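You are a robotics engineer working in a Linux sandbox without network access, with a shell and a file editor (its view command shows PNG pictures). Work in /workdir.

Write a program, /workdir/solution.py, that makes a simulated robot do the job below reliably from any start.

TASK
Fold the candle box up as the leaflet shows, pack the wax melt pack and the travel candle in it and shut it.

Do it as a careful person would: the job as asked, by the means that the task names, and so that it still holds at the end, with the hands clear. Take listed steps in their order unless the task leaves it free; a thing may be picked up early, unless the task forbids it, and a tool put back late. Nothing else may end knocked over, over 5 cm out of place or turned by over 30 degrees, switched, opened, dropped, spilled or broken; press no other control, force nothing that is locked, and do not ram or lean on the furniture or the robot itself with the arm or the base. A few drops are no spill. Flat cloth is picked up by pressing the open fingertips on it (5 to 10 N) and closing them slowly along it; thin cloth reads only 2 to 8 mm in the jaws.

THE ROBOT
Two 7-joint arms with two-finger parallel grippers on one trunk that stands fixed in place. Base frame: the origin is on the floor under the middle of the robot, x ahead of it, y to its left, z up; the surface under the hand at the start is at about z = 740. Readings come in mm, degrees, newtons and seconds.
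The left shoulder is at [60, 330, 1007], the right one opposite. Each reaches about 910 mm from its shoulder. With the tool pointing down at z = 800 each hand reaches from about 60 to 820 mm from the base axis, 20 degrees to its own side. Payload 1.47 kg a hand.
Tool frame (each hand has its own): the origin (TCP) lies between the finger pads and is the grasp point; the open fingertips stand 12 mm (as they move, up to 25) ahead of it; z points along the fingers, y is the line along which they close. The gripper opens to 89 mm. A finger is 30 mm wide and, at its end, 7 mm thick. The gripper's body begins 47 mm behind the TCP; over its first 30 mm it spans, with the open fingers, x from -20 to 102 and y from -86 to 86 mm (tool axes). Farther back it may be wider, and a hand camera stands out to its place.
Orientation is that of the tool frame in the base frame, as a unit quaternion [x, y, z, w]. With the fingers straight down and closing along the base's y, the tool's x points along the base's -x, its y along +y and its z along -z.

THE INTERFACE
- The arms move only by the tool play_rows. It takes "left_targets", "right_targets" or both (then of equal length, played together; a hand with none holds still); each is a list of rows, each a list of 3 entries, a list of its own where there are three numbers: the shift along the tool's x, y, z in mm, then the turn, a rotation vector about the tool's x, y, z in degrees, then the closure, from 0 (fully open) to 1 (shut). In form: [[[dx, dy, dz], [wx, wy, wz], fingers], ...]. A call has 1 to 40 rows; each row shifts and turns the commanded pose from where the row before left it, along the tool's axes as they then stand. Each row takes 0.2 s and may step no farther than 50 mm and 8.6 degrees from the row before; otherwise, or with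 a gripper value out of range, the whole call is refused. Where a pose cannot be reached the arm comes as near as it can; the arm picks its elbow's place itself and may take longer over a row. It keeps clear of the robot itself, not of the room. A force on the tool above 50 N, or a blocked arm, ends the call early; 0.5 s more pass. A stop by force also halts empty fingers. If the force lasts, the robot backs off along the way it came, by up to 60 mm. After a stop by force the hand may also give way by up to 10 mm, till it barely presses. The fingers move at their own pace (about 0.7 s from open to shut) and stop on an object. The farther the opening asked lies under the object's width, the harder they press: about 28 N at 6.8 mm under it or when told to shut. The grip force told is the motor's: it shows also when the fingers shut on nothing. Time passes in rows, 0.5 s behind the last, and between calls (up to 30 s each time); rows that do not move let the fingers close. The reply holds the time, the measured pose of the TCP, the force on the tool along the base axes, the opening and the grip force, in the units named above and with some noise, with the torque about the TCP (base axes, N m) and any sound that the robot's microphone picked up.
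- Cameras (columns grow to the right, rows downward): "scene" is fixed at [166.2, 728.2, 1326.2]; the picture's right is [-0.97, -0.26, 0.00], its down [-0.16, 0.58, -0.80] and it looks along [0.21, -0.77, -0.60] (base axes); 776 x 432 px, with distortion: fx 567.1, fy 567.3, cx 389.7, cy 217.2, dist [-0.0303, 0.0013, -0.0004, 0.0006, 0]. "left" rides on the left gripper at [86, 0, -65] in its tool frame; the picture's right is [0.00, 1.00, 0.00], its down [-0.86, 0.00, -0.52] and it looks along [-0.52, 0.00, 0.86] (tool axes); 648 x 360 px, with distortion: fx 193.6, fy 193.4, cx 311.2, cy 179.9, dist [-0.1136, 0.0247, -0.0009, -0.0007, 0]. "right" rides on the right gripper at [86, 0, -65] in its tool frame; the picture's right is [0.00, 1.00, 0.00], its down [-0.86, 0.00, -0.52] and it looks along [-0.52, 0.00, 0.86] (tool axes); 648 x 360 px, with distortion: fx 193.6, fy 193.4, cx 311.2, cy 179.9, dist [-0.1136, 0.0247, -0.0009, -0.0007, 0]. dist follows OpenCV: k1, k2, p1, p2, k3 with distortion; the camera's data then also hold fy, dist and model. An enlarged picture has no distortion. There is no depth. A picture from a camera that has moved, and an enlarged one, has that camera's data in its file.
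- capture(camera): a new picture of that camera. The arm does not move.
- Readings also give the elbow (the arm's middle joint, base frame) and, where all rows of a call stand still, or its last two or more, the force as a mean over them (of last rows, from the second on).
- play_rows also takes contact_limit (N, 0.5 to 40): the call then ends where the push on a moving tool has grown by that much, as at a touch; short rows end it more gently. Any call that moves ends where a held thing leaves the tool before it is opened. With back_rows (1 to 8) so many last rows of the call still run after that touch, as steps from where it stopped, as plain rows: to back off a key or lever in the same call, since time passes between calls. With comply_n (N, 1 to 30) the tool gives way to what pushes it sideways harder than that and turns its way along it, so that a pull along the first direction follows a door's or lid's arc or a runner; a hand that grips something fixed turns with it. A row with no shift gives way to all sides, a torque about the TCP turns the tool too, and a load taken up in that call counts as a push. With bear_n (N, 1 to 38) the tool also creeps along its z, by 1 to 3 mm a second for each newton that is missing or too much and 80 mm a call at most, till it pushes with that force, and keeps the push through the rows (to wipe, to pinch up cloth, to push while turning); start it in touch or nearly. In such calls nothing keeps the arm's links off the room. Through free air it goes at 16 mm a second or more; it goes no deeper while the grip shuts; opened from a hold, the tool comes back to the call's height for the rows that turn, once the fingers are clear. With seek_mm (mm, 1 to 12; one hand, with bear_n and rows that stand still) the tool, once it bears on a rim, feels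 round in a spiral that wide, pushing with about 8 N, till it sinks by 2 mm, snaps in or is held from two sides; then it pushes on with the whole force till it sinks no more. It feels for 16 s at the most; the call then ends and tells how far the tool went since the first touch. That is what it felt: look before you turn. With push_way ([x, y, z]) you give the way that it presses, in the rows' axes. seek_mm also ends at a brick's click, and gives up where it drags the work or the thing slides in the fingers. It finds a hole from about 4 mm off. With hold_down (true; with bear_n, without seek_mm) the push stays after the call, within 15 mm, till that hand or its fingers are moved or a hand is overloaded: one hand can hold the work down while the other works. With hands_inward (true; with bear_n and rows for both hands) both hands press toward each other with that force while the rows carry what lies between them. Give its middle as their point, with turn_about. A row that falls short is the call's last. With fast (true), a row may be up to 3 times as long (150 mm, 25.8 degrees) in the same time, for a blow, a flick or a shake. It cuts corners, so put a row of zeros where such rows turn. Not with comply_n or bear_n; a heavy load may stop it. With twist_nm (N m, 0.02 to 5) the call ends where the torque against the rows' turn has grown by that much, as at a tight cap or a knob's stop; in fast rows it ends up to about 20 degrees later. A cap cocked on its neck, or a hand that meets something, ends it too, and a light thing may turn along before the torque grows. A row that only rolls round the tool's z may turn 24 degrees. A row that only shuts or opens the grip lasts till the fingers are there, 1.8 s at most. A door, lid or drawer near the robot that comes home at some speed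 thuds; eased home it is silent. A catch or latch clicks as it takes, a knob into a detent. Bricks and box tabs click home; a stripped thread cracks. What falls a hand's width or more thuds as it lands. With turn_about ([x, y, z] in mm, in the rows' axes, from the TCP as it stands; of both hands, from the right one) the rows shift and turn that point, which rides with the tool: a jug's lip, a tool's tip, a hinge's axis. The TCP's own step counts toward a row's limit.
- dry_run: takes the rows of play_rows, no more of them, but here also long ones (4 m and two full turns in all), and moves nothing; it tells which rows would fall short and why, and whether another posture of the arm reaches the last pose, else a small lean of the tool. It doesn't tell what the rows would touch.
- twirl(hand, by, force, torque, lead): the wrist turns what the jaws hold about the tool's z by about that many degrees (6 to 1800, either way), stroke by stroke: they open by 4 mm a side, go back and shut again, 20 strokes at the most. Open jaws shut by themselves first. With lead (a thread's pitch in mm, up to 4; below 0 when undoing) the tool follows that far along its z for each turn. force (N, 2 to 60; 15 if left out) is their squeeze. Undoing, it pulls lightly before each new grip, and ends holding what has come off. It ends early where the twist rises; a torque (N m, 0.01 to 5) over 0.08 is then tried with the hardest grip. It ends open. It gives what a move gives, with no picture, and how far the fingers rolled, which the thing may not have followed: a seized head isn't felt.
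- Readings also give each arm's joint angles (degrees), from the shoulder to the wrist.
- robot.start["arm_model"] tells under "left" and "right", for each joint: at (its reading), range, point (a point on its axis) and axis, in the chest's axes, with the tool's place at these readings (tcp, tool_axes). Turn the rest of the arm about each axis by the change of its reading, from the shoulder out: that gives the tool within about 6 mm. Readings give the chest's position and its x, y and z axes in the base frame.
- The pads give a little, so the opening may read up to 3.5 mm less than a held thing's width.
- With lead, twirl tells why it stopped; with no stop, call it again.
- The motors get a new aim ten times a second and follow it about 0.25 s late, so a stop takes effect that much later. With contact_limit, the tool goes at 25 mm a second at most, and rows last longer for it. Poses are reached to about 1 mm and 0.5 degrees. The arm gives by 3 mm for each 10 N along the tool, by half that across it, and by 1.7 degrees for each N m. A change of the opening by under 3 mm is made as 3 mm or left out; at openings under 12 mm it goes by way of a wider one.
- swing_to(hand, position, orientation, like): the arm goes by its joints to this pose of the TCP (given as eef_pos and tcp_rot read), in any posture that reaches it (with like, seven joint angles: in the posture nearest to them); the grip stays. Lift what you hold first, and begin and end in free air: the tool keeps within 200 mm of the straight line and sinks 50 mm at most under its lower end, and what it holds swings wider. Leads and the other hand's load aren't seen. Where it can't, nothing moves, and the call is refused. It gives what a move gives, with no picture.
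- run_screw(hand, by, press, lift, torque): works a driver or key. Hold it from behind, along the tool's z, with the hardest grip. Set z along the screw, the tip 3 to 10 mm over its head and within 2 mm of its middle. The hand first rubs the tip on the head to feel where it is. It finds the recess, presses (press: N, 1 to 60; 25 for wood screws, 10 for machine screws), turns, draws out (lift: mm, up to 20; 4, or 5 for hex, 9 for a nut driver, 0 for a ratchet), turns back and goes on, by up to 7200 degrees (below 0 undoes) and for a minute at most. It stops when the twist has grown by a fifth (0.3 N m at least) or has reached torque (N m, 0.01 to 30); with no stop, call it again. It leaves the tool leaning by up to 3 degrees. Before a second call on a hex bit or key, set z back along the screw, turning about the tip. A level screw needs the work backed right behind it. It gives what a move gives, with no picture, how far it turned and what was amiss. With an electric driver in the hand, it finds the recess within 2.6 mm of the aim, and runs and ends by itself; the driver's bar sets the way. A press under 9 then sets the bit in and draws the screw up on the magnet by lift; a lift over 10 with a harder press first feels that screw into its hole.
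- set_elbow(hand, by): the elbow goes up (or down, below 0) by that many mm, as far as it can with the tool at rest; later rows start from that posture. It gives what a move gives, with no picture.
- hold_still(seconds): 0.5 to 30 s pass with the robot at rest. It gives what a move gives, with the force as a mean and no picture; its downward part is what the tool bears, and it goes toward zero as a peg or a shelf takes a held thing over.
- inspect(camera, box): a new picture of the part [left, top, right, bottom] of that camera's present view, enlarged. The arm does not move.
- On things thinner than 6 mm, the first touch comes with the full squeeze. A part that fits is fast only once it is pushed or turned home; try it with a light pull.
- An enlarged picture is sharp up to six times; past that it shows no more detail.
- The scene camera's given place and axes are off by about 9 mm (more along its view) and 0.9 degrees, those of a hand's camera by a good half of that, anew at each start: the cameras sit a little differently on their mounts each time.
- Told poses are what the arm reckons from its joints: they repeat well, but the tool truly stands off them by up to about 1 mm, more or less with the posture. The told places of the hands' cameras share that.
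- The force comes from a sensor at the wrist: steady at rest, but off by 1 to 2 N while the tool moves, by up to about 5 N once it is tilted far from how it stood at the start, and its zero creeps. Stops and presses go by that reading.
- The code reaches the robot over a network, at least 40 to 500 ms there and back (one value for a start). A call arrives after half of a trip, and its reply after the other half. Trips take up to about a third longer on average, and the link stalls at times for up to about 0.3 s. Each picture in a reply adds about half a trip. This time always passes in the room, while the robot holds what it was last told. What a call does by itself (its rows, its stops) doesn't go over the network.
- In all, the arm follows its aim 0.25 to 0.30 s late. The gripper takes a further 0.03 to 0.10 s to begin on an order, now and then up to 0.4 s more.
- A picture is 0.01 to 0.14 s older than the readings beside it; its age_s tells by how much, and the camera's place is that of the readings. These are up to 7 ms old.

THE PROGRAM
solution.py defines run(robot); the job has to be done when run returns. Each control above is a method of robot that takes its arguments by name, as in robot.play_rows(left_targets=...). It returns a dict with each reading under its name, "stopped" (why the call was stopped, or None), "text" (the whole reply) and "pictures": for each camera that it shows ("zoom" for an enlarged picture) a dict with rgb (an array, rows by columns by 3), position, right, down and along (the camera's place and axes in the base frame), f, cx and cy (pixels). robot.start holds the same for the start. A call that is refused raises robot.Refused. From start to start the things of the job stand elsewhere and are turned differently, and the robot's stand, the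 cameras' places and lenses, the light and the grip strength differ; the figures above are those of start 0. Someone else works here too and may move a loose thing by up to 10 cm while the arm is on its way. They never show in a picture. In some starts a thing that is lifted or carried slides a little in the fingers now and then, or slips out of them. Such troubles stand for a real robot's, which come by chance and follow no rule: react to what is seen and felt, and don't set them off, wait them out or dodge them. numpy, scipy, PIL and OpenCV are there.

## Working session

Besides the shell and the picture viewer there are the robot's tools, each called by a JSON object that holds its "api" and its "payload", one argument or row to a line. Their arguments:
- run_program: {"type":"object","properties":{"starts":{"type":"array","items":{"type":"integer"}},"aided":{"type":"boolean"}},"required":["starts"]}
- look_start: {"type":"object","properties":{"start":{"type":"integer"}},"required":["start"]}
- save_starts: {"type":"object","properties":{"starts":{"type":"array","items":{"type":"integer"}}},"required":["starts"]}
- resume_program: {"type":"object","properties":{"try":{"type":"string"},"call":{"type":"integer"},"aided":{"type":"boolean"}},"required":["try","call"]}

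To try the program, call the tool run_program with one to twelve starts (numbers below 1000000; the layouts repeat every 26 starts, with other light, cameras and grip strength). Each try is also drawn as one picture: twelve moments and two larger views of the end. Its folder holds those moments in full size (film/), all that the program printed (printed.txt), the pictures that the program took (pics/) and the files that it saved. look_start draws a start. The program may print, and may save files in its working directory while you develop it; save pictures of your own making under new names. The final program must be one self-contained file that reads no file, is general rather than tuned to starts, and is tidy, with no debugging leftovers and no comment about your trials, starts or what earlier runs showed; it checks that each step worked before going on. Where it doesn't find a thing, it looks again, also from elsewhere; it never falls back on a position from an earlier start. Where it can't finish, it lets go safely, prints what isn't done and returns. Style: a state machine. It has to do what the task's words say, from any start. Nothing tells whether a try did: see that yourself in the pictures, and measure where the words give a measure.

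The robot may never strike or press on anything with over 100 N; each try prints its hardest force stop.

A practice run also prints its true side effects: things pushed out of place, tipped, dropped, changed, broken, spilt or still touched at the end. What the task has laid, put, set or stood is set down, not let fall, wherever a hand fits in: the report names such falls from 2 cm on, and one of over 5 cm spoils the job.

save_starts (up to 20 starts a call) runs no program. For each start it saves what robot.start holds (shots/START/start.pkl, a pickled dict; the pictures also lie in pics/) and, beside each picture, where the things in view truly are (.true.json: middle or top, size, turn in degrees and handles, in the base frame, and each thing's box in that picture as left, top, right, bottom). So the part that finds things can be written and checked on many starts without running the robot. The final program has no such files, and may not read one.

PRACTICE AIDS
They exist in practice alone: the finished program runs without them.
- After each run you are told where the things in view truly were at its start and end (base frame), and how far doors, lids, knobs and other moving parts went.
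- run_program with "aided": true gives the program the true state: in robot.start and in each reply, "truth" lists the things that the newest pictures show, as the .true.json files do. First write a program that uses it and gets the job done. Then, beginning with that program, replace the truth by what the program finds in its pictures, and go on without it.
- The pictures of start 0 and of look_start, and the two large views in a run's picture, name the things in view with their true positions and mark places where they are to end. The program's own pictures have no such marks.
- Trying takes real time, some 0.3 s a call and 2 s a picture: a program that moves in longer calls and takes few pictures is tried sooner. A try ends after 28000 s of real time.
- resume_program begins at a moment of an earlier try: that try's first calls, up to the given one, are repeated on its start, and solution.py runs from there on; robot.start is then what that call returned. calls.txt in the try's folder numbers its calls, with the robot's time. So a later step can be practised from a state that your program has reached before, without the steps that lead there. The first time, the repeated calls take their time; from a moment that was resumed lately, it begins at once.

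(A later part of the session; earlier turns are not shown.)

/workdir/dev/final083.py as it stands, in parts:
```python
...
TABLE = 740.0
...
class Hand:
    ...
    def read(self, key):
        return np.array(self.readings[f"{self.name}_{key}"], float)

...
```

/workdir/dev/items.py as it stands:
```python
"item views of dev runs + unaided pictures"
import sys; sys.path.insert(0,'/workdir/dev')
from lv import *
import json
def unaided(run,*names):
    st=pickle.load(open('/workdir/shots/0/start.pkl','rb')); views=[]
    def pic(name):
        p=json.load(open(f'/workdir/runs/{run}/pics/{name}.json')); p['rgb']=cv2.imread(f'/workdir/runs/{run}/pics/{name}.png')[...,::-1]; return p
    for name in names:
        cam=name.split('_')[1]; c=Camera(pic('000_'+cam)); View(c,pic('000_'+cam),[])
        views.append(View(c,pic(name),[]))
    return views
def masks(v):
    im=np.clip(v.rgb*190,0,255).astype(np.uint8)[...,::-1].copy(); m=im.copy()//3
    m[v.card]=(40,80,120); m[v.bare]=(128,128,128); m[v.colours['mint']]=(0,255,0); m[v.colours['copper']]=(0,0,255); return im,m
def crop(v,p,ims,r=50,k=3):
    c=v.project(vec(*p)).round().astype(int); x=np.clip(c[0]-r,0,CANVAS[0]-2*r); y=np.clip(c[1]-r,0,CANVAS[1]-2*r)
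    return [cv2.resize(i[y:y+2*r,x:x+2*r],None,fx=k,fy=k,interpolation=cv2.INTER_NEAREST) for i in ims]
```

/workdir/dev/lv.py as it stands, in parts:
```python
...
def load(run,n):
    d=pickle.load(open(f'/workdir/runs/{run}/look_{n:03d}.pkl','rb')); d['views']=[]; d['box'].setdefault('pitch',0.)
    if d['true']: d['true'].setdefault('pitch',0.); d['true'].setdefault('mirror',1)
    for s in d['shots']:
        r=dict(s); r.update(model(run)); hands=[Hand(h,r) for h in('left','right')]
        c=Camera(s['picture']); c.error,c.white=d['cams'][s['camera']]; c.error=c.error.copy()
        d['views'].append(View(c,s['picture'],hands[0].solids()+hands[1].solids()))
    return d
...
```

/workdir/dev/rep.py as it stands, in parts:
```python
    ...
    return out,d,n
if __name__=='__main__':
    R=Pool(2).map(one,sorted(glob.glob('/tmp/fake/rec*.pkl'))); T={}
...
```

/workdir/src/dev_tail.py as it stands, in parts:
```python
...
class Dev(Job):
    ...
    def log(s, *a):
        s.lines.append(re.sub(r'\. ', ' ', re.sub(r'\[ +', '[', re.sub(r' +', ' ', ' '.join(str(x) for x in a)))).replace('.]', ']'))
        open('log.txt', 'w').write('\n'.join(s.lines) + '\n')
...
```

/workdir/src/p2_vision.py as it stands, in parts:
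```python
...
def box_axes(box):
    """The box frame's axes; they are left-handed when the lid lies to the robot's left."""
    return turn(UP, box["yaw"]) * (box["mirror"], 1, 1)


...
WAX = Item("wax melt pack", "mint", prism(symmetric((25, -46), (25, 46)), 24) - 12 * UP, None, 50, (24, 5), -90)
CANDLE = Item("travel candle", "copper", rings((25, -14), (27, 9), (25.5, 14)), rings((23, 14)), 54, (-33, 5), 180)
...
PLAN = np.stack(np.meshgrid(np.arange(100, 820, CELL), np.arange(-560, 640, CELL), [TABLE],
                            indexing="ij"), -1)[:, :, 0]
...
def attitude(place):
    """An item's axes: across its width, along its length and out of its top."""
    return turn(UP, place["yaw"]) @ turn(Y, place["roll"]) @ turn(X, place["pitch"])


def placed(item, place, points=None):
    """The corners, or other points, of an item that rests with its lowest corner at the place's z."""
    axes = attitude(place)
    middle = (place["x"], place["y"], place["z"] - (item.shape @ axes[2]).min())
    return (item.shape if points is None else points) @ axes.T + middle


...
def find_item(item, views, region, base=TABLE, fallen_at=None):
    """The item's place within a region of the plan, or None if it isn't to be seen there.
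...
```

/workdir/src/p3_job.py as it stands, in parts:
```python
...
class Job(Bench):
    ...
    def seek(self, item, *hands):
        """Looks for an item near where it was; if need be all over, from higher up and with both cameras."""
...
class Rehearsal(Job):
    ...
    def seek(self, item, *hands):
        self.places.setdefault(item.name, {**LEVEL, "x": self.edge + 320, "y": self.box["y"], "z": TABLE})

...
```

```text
pack_candle: the travel candle slipped out.
pack_candle: the travel candle did not reach the box's floor.
pack_candle: the travel candle is not in the fingers.
pack_candle: the travel candle did not reach the box's floor.
The box is folded, packed and shut.

start 20: the program ran to its end; ended at 624 s after 341 calls; force stops 0; side effects: none; picture: runs/084_start20/film.png
truly, at the start (base frame, mm): candle box middle [422.0, 12.0, 741.0], turned 5.0 degrees; wax melt pack middle [611.0, -189.0, 752.0], turned -74.0 degrees; candle box inside top [422.0, 14.0, 743.0], turned 5.0 degrees; travel candle middle [589.0, 127.0, 754.0], turned -82.0 degrees; candle box inner wall middle [434.0, -117.0, 741.0], turned to 0.0 degrees (shut 90.0, open 0.0); candle box wall top middle [432.0, -94.0, 741.0], turned to -0.0 degrees (shut 90.0, open 0.0); candle box front wall middle [430.0, -72.0, 741.0], turned to -0.0 degrees (shut 90.0, open 0.0); candle box lid middle [407.0, 173.0, 741.0], turned to 0.0 degrees (shut 90.0, open 0.0); candle box back wall middle [414.0, 95.0, 741.0], turned to -0.0 degrees (shut 90.0, open 0.0); candle box right front ear middle [518.0, -64.0, 741.0], turned to -0.0 degrees (shut 90.0, open 0.0); candle box right lid wing middle [485.0, 183.0, 741.0], turned to 0.0 degrees (shut 90.0, open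 0.0); candle box left front ear middle [342.0, -81.0, 741.0], turned to -0.0 degrees (shut 90.0, open 0.0); candle box right back ear middle [502.0, 103.0, 741.0], turned to 0.0 degrees (shut 90.0, open 0.0); towel middle [469.0, -311.0, 759.0], its own corners [[376.0, -314.0, 741.0], [459.0, -355.0, 741.0], [593.0, -332.0, 741.0], [540.0, -306.0, 772.0]], 20% lying open; candle box lid flap middle [400.0, 247.0, 741.0], turned to 0.0 degrees (shut 90.0, open 0.0); candle box left lid wing middle [328.0, 169.0, 741.0], turned to 0.0 degrees (shut 90.0, open 0.0)
truly, at the end (base frame, mm): candle box middle [421.0, -12.0, 741.0], turned 0.0 degrees; wax melt pack middle [396.0, -4.0, 755.0], turned 0.0 degrees; candle box inside top [421.0, -10.0, 743.0], turned 0.0 degrees; travel candle middle [511.0, -6.0, 767.0], turned -89.0 degrees; candle box right lid wing middle [495.0, 117.0, 820.0], turned to 46.6 degrees (shut 90.0, open 0.0); candle box right side middle [491.0, -11.0, 761.0], turned to 88.5 degrees (shut 90.0, open 0.0); towel middle [469.0, -311.0, 759.0], its own corners [[376.0, -314.0, 741.0], [459.0, -355.0, 741.0], [593.0, -332.0, 741.0], [540.0, -306.0, 772.0]], 20% lying open; candle box right back ear middle [468.0, 51.0, 761.0], turned to 84.3 degrees (shut 90.0, open 0.0); candle box wall top middle [422.0, -73.0, 781.0], turned to 76.6 degrees (shut 90.0, open 0.0); candle box lid middle [420.0, 122.0, 810.0], turned to 0.2 degrees (shut 90.0, open 0.0); candle box lid flap middle [420.0, 162.0, 867.0], turned to 54.6 degrees (shut 90.0, open 0.0); candle box inner wall middle [422.0, -69.0, 763.0], turned to 102.0 degrees (shut 90.0, open 0.0); candle box front wall middle [422.0, -76.0, 761.0], turned to 89.4 degrees (shut 90.0, open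 0.0); candle box back wall middle [421.0, 66.0, 755.0], turned to 44.5 degrees (shut 90.0, open 0.0); candle box left back ear middle [374.0, 51.0, 761.0], turned to 84.3 degrees (shut 90.0, open 0.0); box leaflet middle [795.0, -3.0, 873.0], turned -91.0 degrees
truly, parts that move: candle box inner wall turns from 90 (shut) to 0 (open) degrees: 0 at the start, 0 to 120.7 on the way, 102 at the end; candle box wall top turns from 90 (shut) to 0 (open) degrees: -0 at the start, -0 to 83.5 on the way, 76.6 at the end; candle box front wall turns from 90 (shut) to 0 (open) degrees: -0 at the start, -1.2 to 91.6 on the way, 89.4 at the end; candle box lid turns from 90 (shut) to 0 (open) degrees: 0 at the start, -1.9 to 11.8 on the way, 0.2 at the end; candle box back wall turns from 90 (shut) to 0 (open) degrees: -0 at the start, -0.6 to 90.7 on the way, 44.5 at the end; candle box right front ear turns from 90 (shut) to 0 (open) degrees: -0 at the start, -0.6 to 140.9 on the way, 89.5 at the end; candle box right lid wing turns from 90 (shut) to 0 (open) degrees: 0 at the start, -0.6 to 94.5 on the way, 46.6 at the end; candle box left front ear turns from 90 (shut) to 0 (open) degrees: -0 at the start, -0 to 143.3 on the way, 89.5 at the end
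pack_wax: the box was not to be made out.
pack_candle: the travel candle slipped out.
Not done: pack candle and the steps after it.

start 230: the program ran to its end; ended at 614 s after 266 calls; force stops 0; side effects: none; picture: runs/084_start230/film.png
truly, at the start (base frame, mm): candle box middle [498.0, 96.0, 741.0], turned 147.0 degrees; wax melt pack middle [613.0, -71.0, 752.0], turned 13.0 degrees; candle box inside top [497.0, 94.0, 743.0], turned 147.0 degrees; travel candle middle [621.0, 241.0, 754.0], turned -96.0 degrees; candle box left lid wing middle [473.0, -85.0, 741.0], turned to 0.0 degrees (shut 90.0, open 0.0); candle box lid flap middle [368.0, -102.0, 741.0], turned to 0.0 degrees (shut 90.0, open 0.0); candle box lid middle [409.0, -40.0, 741.0], turned to 0.0 degrees (shut 90.0, open 0.0); towel middle [469.0, -261.0, 759.0], its own corners [[375.0, -264.0, 741.0], [459.0, -305.0, 741.0], [593.0, -282.0, 741.0], [540.0, -256.0, 772.0]], 20% lying open; candle box left back ear middle [526.0, -22.0, 741.0], turned to 0.0 degrees (shut 90.0, open 0.0); candle box back wall middle [452.0, 26.0, 741.0], turned to -0.0 degrees (shut 90.0, open 0.0); candle box right lid wing middle [342.0, 1.0, 741.0], turned to 0.0 degrees (shut 90.0, open 0.0); candle box right back ear middle [379.0, 75.0, 741.0], turned to 0.0 degrees (shut 90.0, open 0.0); candle box left side middle [572.0, 47.0, 741.0], turned to -0.0 degrees (shut 90.0, open 0.0); yellow t-shirt middle [440.0, 436.0, 768.0], its own corners (two of the hem, then the upper outer ends) [[377.0, 454.0, 742.0], [406.0, 367.0, 742.0], [436.0, 340.0, 741.0], [396.0, 518.0, 741.0]], the middle of its top edge [540.0, 415.0, 742.0], 20% lying open; candle box right front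 ear middle [471.0, 215.0, 741.0], turned to -0.0 degrees (shut 90.0, open 0.0); candle box right side middle [424.0, 144.0, 741.0], turned to 0.0 degrees (shut 90.0, open 0.0)
truly, at the end (base frame, mm): candle box middle [334.0, 103.0, 741.0], turned -179.0 degrees; wax melt pack middle [436.0, 97.0, 765.0], turned 179.0 degrees; candle box inside top [334.0, 101.0, 743.0], turned -179.0 degrees; travel candle middle [621.0, 241.0, 754.0], turned -96.0 degrees; candle box left lid wing middle [411.0, -21.0, 822.0], turned to 47.5 degrees (shut 90.0, open 0.0); candle box wall top middle [333.0, 164.0, 781.0], turned to 79.4 degrees (shut 90.0, open 0.0); candle box lid flap middle [337.0, -66.0, 870.0], turned to 55.1 degrees (shut 90.0, open 0.0); yellow t-shirt middle [440.0, 436.0, 768.0], its own corners (two of the hem, then the upper outer ends) [[377.0, 454.0, 742.0], [406.0, 367.0, 742.0], [436.0, 340.0, 741.0], [396.0, 518.0, 741.0]], the middle of its top edge [540.0, 415.0, 742.0], 20% lying open; candle box front wall middle [333.0, 167.0, 761.0], turned to 89.3 degrees (shut 90.0, open 0.0); box leaflet middle [779.0, 55.0, 873.0], turned -87.0 degrees; candle box inner wall middle [333.0, 160.0, 762.0], turned to 99.4 degrees (shut 90.0, open 0.0); candle box lid middle [337.0, -29.0, 813.0], turned to 0.5 degrees (shut 90.0, open 0.0); candle box left back ear middle [383.0, 41.0, 761.0], turned to 84.6 degrees (shut 90.0, open 0.0); candle box left side middle [403.0, 104.0, 761.0], turned to 88.5 degrees (shut 90.0, open 0.0); candle box right side middle [264.0, 102.0, 761.0], turned to 88.5 degrees (shut 90.0, open 0.0); candle box back wall middle [336.0, 25.0, 756.0], turned to 46.3 degrees (shut 90.0, open 0.0)
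truly, parts that move: candle box left lid wing turns from 90 (shut) to 0 (open) degrees: 0 at the start, -0.7 to 95.2 on the way, 47.5 at the end; candle box lid flap turns from 90 (shut) to 0 (open) degrees: 0 at the start, 0 to 99.1 on the way, 55.1 at the end; candle box lid turns from 90 (shut) to 0 (open) degrees: 0 at the start, -3 to 10.6 on the way, 0.5 at the end; candle box left back ear turns from 90 (shut) to 0 (open) degrees: 0 at the start, -0.2 to 141.8 on the way, 84.6 at the end; candle box back wall turns from 90 (shut) to 0 (open) degrees: -0 at the start, -0.9 to 90.7 on the way, 46.3 at the end; candle box right lid wing turns from 90 (shut) to 0 (open) degrees: 0 at the start, -0.1 to 96.1 on the way, 49.3 at the end; candle box right back ear turns from 90 (shut) to 0 (open) degrees: 0 at the start, 0 to 142.9 on the way, 84.6 at the end; candle box left side turns from 90 (shut) to 0 (open) degrees: -0 at the start, -0.1 to 126.3 on the way, 88.5 at the end
pack_wax: the wax melt pack slipped out.
pack_wax: a pose was out of reach.
pack_wax: a pose was out of reach.
pack_wax: a pose was out of reach.
pack_wax: a pose was out of reach.
Not done: pack wax and the steps after it.
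```

```bash
cd /workdir; for s in 0 1 6 7 8 9 10 11 13 16 20 230; do echo "== $s"; grep -A400 "DROP" runs/084_start$s/log.txt | grep "DROP\|seek\|FAILED" | cut -c1-110 | sed 's/  seek/s/; s/ wax\| tra//; s/ tilt / t/; s/FAILED/F/' | awk '{k=$2 $3 $4; if (k!=p || $1 !~ /^s/) print; p=k}' | head -14; done
```

```text
== 0
DROP melt pack -44
F the melt pack slipped out
 seek33 [-39.4 6 30 ] t48 err [3.2 -3.8 -1.2] [-4 -49 4]
 seek35 [-39.3 5.5 30 ] t48 err [1.2 -1.5 -4.3] [0.5 -36 -2 ]
F a finger was stopped above the melt pack
 seek39 [-38.2 4.9 15 ] t0 err [0.8 -1 -3 ] [0.8 0 0 ]
 seek42 [-203.8 -82.7 14 ] t0 err [0.9 -0.4 0 ] [81 0 0]
DROPvel candle -73
F thevel candle slipped out
 seek48 [-37.4 -22.7 41 ] t0 err [8.1 1.4 -13.4] [-86 0 47]
 seek50 [-37.8 -22.1 41 ] t0 err [1.5 4.2 -16.8] [79 0 29]
 seek55 [-37.2 -24 41 ] t0 err [11.8 0.8 -13.7] [-48 0 45]
 seek58 [-36.8 -23.5 41 ] t0 err [227.5 -375 -12.6] [27 0 128]
 seek60 [-36.8 -23.9 41 ] t0 err [158 -366.6 -12.6] [-28 0 110]
== 1
DROP melt pack -44
F the melt pack slipped out
 seek33 [-41 4.7 29 ] t44 err [0.8 1 -0.2] [4 -49 -4]
 seek35 [-41 6.6 29 ] t44 err [-0.5 1 3.4] [5.5 -40 -12 ]
F a finger was stopped above the melt pack
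 seek39 [-41.2 6.7 29 ] t44 err [1 -1 -1.3] [1.8 -40 -4 ]
F stopped in row 3 (right hand): the force on the tool passed its limit at 50 N (the readings are from af
 seek42 [-40.9 5.8 29 ] t42 err [-1 -1 -0.2] [-2.5 -44 5 ]
 seek44 [-40.6 -0.2 15 ] t0 err [5 -6.2 -3 ] [3 0 0]
 seek46 [-38.5 3.2 15 ] t0 err [0.8 -1.5 -3 ] [-0.2 0 0 ]
 seek49 [-195.1 -95.4 14 ] t0 err [0 -0.2 0 ] [-71 0 0]
DROPvel candle -43
F thevel candle slipped out
 seek54 [-37.1 -24.3 41 ] t0 err [-25.6 -4.8 -27 ] [-77 0 0]
== 6
DROP melt pack -48
F the melt pack slipped out
 seek32 [3.8 7 15 ] t180 err [-2.5 -3 -3 ] [0 0 0]
 seek34 [3.6 7.3 15 ] t180 err [0 -0.5 -3 ] [-0.8 0 0 ]
 seek40 [-171.3 -114.3 14 ] t0 err [-0.8 -0.9 0 ] [-90 0 0]
DROPvel candle -50
F thevel candle slipped out
 seek46 [-32.2 5.2 30 ] t84 err [-1.2 -0.4 -2.1] [8 0 102]
 seek48 [-32.9 4.8 30 ] t84 err [-4.9 -0.6 -4.1] [1 0 145]
F thevel candle is not in the fingers
 seek52 [-32.7 7.4 29 ] t84 err [-1.4 -1 -2.7] [2 0 82]
F a finger was stopped above thevel candle
 seek56 [-32.1 8.1 30 ] t84 err [-0.2 0.2 -4.1] [5 0 86]
F thevel candle is not to be seen in the box
== 7
DROP melt pack -52
F the melt pack slipped out
 seek33 [-35.4 3.6 28 ] t90 err [-1.8 0.8 -0.7] [77 106 0]
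 seek35 [-35.5 4.8 28 ] t90 err [4 0.5 1.3] [54 80 -20]
F a pose was out of reach
F a pose was out of reach
F a pose was out of reach
F a pose was out of reach
== 8
DROP melt pack -57
F the melt pack slipped out
 seek32 [-39.9 6.3 28 ] t90 err [-1.2 -0.8 4.1] [-9.5 -72 20 ]
 seek34 [-39.9 6.5 28 ] t90 err [4 -1.5 -2.2] [10.8 86 0 ]
F a pose was out of reach
F a pose was out of reach
F a pose was out of reach
F a pose was out of reach
== 9
DROP melt pack -63
F the melt pack slipped out
 seek32 [4.3 3.7 15 ] t180 err [-3.8 1 -3 ] [0.5 0 0 ]
 seek34 [4.2 4.6 15 ] t180 err [-0.5 -2.5 -3 ] [0.2 0 0 ]
 seek40 [-170.7 -100.1 14 ] t0 err [-0.8 0.4 0 ] [65 0 0]
DROPvel candle -40
F thevel candle slipped out
 seek45 [-35.5 3.1 17 ] t0 err [-5.5 -1.8 -3 ] [63 0 0]
 seek47 [-34.6 3.3 17 ] t0 err [-2.9 0 -3 ] [63 0 0]
== 10
DROP melt pack -76
F the melt pack slipped out
 seek33 [-7.8 -1.9 15 ] t180 err [0 -4.5 -3 ] [-1 0 0]
 seek35 [-7.5 -0.4 15 ] t180 err [1 -2 -3] [-0.2 0 0 ]
 seek41 [-186 -109.5 14 ] t0 err [1.5 -1.5 0 ] [-71 0 0]
DROPvel candle -61
F thevel candle slipped out
 seek47 [-28.7 9.9 17 ] t0 err [0.1 0.9 -3 ] [-48 0 0]
 seek49 [-28.3 9.4 17 ] t0 err [-1.8 -0.9 -3 ] [-48 0 0]
== 11
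DROP melt pack -77
F the melt pack slipped out
 seek32 [10.6 12.2 15 ] t180 err [-1.5 0.8 -3 ] [1 0 0]
 seek34 [11.1 13.6 15 ] t180 err [0.5 0 -3 ] [-0.5 0 0 ]
 seek40 [-135.9 -114 14 ] t0 err [0 -1 0] [-87 0 0]
DROPvel candle -55
F thevel candle slipped out
 seek45 [-16.1 -20.5 31 ] t133 err [-1.8 -3.5 -2.6] [53 0 128]
 seek47 [-16.1 -19.3 31 ] t133 err [0.5 -0.5 -3 ] [2 0 132]
F a finger was stopped above thevel candle
 seek51 [-17.1 -20.9 31 ] t136 err [0.6 -0.1 -2.8] [6 0 130]
F thevel candle is not in the fingers
 seek55 [-21.7 -14.8 30 ] t84 err [2.5 0.8 -3.4] [7 0 90]
F a finger was stopped above thevel candle
== 13
DROP melt pack -64
F the melt pack slipped out
 seek33 [-31.7 13.1 28 ] t90 err [6 6.2 0.1] [62.2 83 -20 ]
F a pose was out of reach
F a pose was out of reach
F a pose was out of reach
F a pose was out of reach
== 16
DROP melt pack -52
F the melt pack slipped out
 seek32 [-2.9 4.6 15 ] t180 err [-0.5 0.8 -3 ] [0.5 0 0 ]
 seek34 [-2.9 5.7 15 ] t180 err [0.8 -1 -3 ] [-0.2 0 0 ]
 seek40 [-207.5 -102.4 14 ] t0 err [-1.2 -0.4 0 ] [-88 0 0]
DROPvel candle -46
F thevel candle slipped out
 seek46 [-25.9 17 30 ] t84 err [-0.5 -0.1 -2.3] [6 0 100]
 seek48 [-25.8 15.9 30 ] t84 err [-4.8 -2.8 -4.4] [4 0 146]
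F thevel candle did not reach the box's floor
 seek53 [-24.8 19.1 30 ] t84 err [-2.2 -2.1 -3.5] [3 0 81]
F thevel candle is not in the fingers
 seek57 [-23.2 23.7 30 ] t84 err [-1.5 -1.1 -4.3] [6 0 85]
F thevel candle did not reach the box's floor
== 20
DROPvel candle -67
F thevel candle slipped out
 seek47 [-89.4 5.6 27 ] t84 err [-6 -1.5 0.2] [-6 0 94]
 seek49 [-90 5.1 27 ] t84 err [-2.6 -0.2 -0.7] [-1 0 88]
 seek52 [-90.4 5.2 27 ] t84 err [-5.1 -1 -0.4] [-1 0 90]
 seek57 [-89.8 3 27 ] t84 err [-3.2 -0.5 -0.4] [-1 0 90]
== 230
DROP melt pack -78
F the melt pack slipped out
 seek32 [-102.1 5.8 25 ] t90 err [-0.8 0 1.4] [1.8 82 0 ]
F a pose was out of reach
F a pose was out of reach
F a pose was out of reach
F a pose was out of reach
```

```bash
cd /workdir
cat > /tmp/t2.py <<'E'
import sys,re; sys.path.insert(0,'/workdir/dev')
from items import *
from multiprocessing import Pool
def one(a):
    run,n,name,tilt=a; L=load(run,n-1)
    if len(L['views'])!=2: return None
    item=WAX if name=='wax' else CANDLE; t=load(run,n)['truth'][item.name]; out=[]
    region=np.hypot(PLAN[...,0]-t['centre'][0],PLAN[...,1]-t['centre'][1])<140
    p=find_item(item,L['views'],region,TABLE,L['true'])
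    if p is None: return '%s %d %s t%s None'%(run[9:],n,name,tilt)
    top=attitude(p)[:,2]@box_axes(L['true'])
    return '%s %d %s t%s -> %.0f az%.0f err%s'%(run[9:],n,name,tilt,np.degrees(np.arccos(top[2])),np.degrees(np.arctan2(top[1],top[0])),(placed(item,p,np.zeros(3))-t['centre']).round().astype(int))
jobs=[]
for d in sorted(glob.glob('/workdir/runs/084_*')):
    txt=open(d+'/log.txt').read(); txt=txt[txt.index('DROP'):]; k=0
    for m in re.finditer(r'seek(\d+) (\w+) (\[.*?\]) tilt (\w+)',txt):
        if m[4]!='0' or m[3].split()[-2 if m[3].endswith(' ]') else -1].strip(']') not in('12','14'): jobs.append((os.path.basename(d),int(m[1]),m[2],m[4]))
if __name__=='__main__':
    R=[r for r in Pool(2).map(one,jobs) if r]
    for i in range(0,len(R),2): print(' | '.join(R[i:i+2]))
E
OMP_NUM_THREADS=1 python /tmp/t2.py
```

```text
0 35 wax t48 -> 48 az-2 err[ 1 -2 -3] | 0 39 wax t0 -> 0 az0 err[ 1 -3 -3]
0 50 tra t0 -> 142 az102 err[  4   1 -15] | 0 53 tra t0 -> 96 az-96 err[  1  16 -14]
0 55 tra t0 -> 47 az60 err[  5  11 -13] | 0 60 tra t0 -> 45 az73 err[  7   8 -14]
1 35 wax t44 -> 45 az-2 err[ 1 -1 -1] | 1 39 wax t44 -> 44 az-4 err[ 1 -1 -1]
1 42 wax t42 -> 42 az-3 err[ 0 -1 -1] | 1 46 wax t0 -> 0 az0 err[ 1 -5 -3]
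1 54 tra t0 -> 41 az-60 err[  6   0 -14] | 1 56 tra t0 -> 92 az-96 err[  2  16 -14]
1 63 tra t0 -> 44 az-69 err[  2  -2 -14] | 10 35 wax t180 -> 0 az0 err[ 1 -2 -3]
10 49 tra t0 -> 0 az0 err[ 0 -4 -3] | 11 34 wax t180 -> 0 az0 err[ 0 -2 -3]
11 45 tra t133 -> 122 az-17 err[ 0 -2 -2] | 11 47 tra t133 -> 128 az-2 err[ 1  0 -3]
11 51 tra t136 -> 126 az-4 err[ 1 -1 -2] | 11 55 tra t84 -> 92 az-170 err[ 2  2 -3]
11 59 tra t84 -> 104 az-176 err[-1 -1 -2] | 16 34 wax t180 -> 0 az0 err[ 0 -3 -3]
16 48 tra t84 -> 80 az9 err[-2 -3 -3] | 16 53 tra t84 -> 88 az10 err[-1 -2 -4]
16 57 tra t84 -> 81 az14 err[-2 -3 -3] | 16 62 tra t84 -> 86 az17 err[-1 -6 -4]
20 47 tra t84 -> 90 az179 err[-3  0  0] | 20 49 tra t84 -> 90 az178 err[-3  0  0]
20 52 tra t84 -> 90 az174 err[-4  0  0] | 20 57 tra t84 -> 90 az180 err[-3  0  0]
6 34 wax t180 -> 0 az0 err[ 0 -2 -3] | 6 48 tra t84 -> 82 az2 err[-2 -1 -4]
6 52 tra t84 -> 78 az5 err[-3 -2 -2] | 6 56 tra t84 -> 90 az3 err[ 0  0 -3]
6 62 tra t151 -> 140 az14 err[ 1  0 -1] | 7 35 wax t90 -> 98 az-2 err[ 5 -2 -2]
8 34 wax t90 -> 84 az178 err[3 0 0] | 9 34 wax t180 -> 0 az0 err[-2 -4 -3]
9 45 tra t0 -> 0 az0 err[-2  5 -3] | 9 47 tra t0 -> 0 az0 err[-1 -3 -3]
```

```bash
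cd /workdir; ls; ls src dev; wc -l src/*.py; cat src/build.sh
```

```text
__pycache__
dev
pics
runs
shots
solution.py
src
start0
dev:
__pycache__
allfake.sh
armfit.py
brief.sh
cam.py
cl.sh
clear.py
configs.pkl
core.py
dbg.py
ed.py
ev.py
exp_at.py
exp_draw.py
exp_fan.py
exp_lift.py
exp_peel.py
exp_peel2.py
exp_side.py
final077.py
final083.py
gap.py
good075
good083
items.py
itemstats.py
last.sh
lib.py
lid.py
lidev.py
lv.py
p1_before_075.py
p1_before_075b.py
p3_before_072.py
p3_before_075.py
part.sh
plan.py
probe_fit.py
probe_fit2.py
probes.pkl
rep.py
replay.py
sheet.py
shut.py
some.sh
startkeys.json
top.py
trace.py
trueposes.pkl
v.py

src:
build.sh
dev_tail.py
fake.py
p1_base.py
p2_vision.py
p3_job.py
   167 src/dev_tail.py
    94 src/fake.py
   497 src/p1_base.py
   439 src/p2_vision.py
   982 src/p3_job.py
  2179 total
#!/bin/sh
# build.sh final | build.sh "truth=True, stop='x'"
cd /workdir/src
cat p1_base.py p2_vision.py p3_job.py > ../solution.py
if [ "$1" != final ]; then cat dev_tail.py >> ../solution.py; echo "CONFIG = dict($1)" >> ../solution.py; fi
python -m py_compile ../solution.py
```

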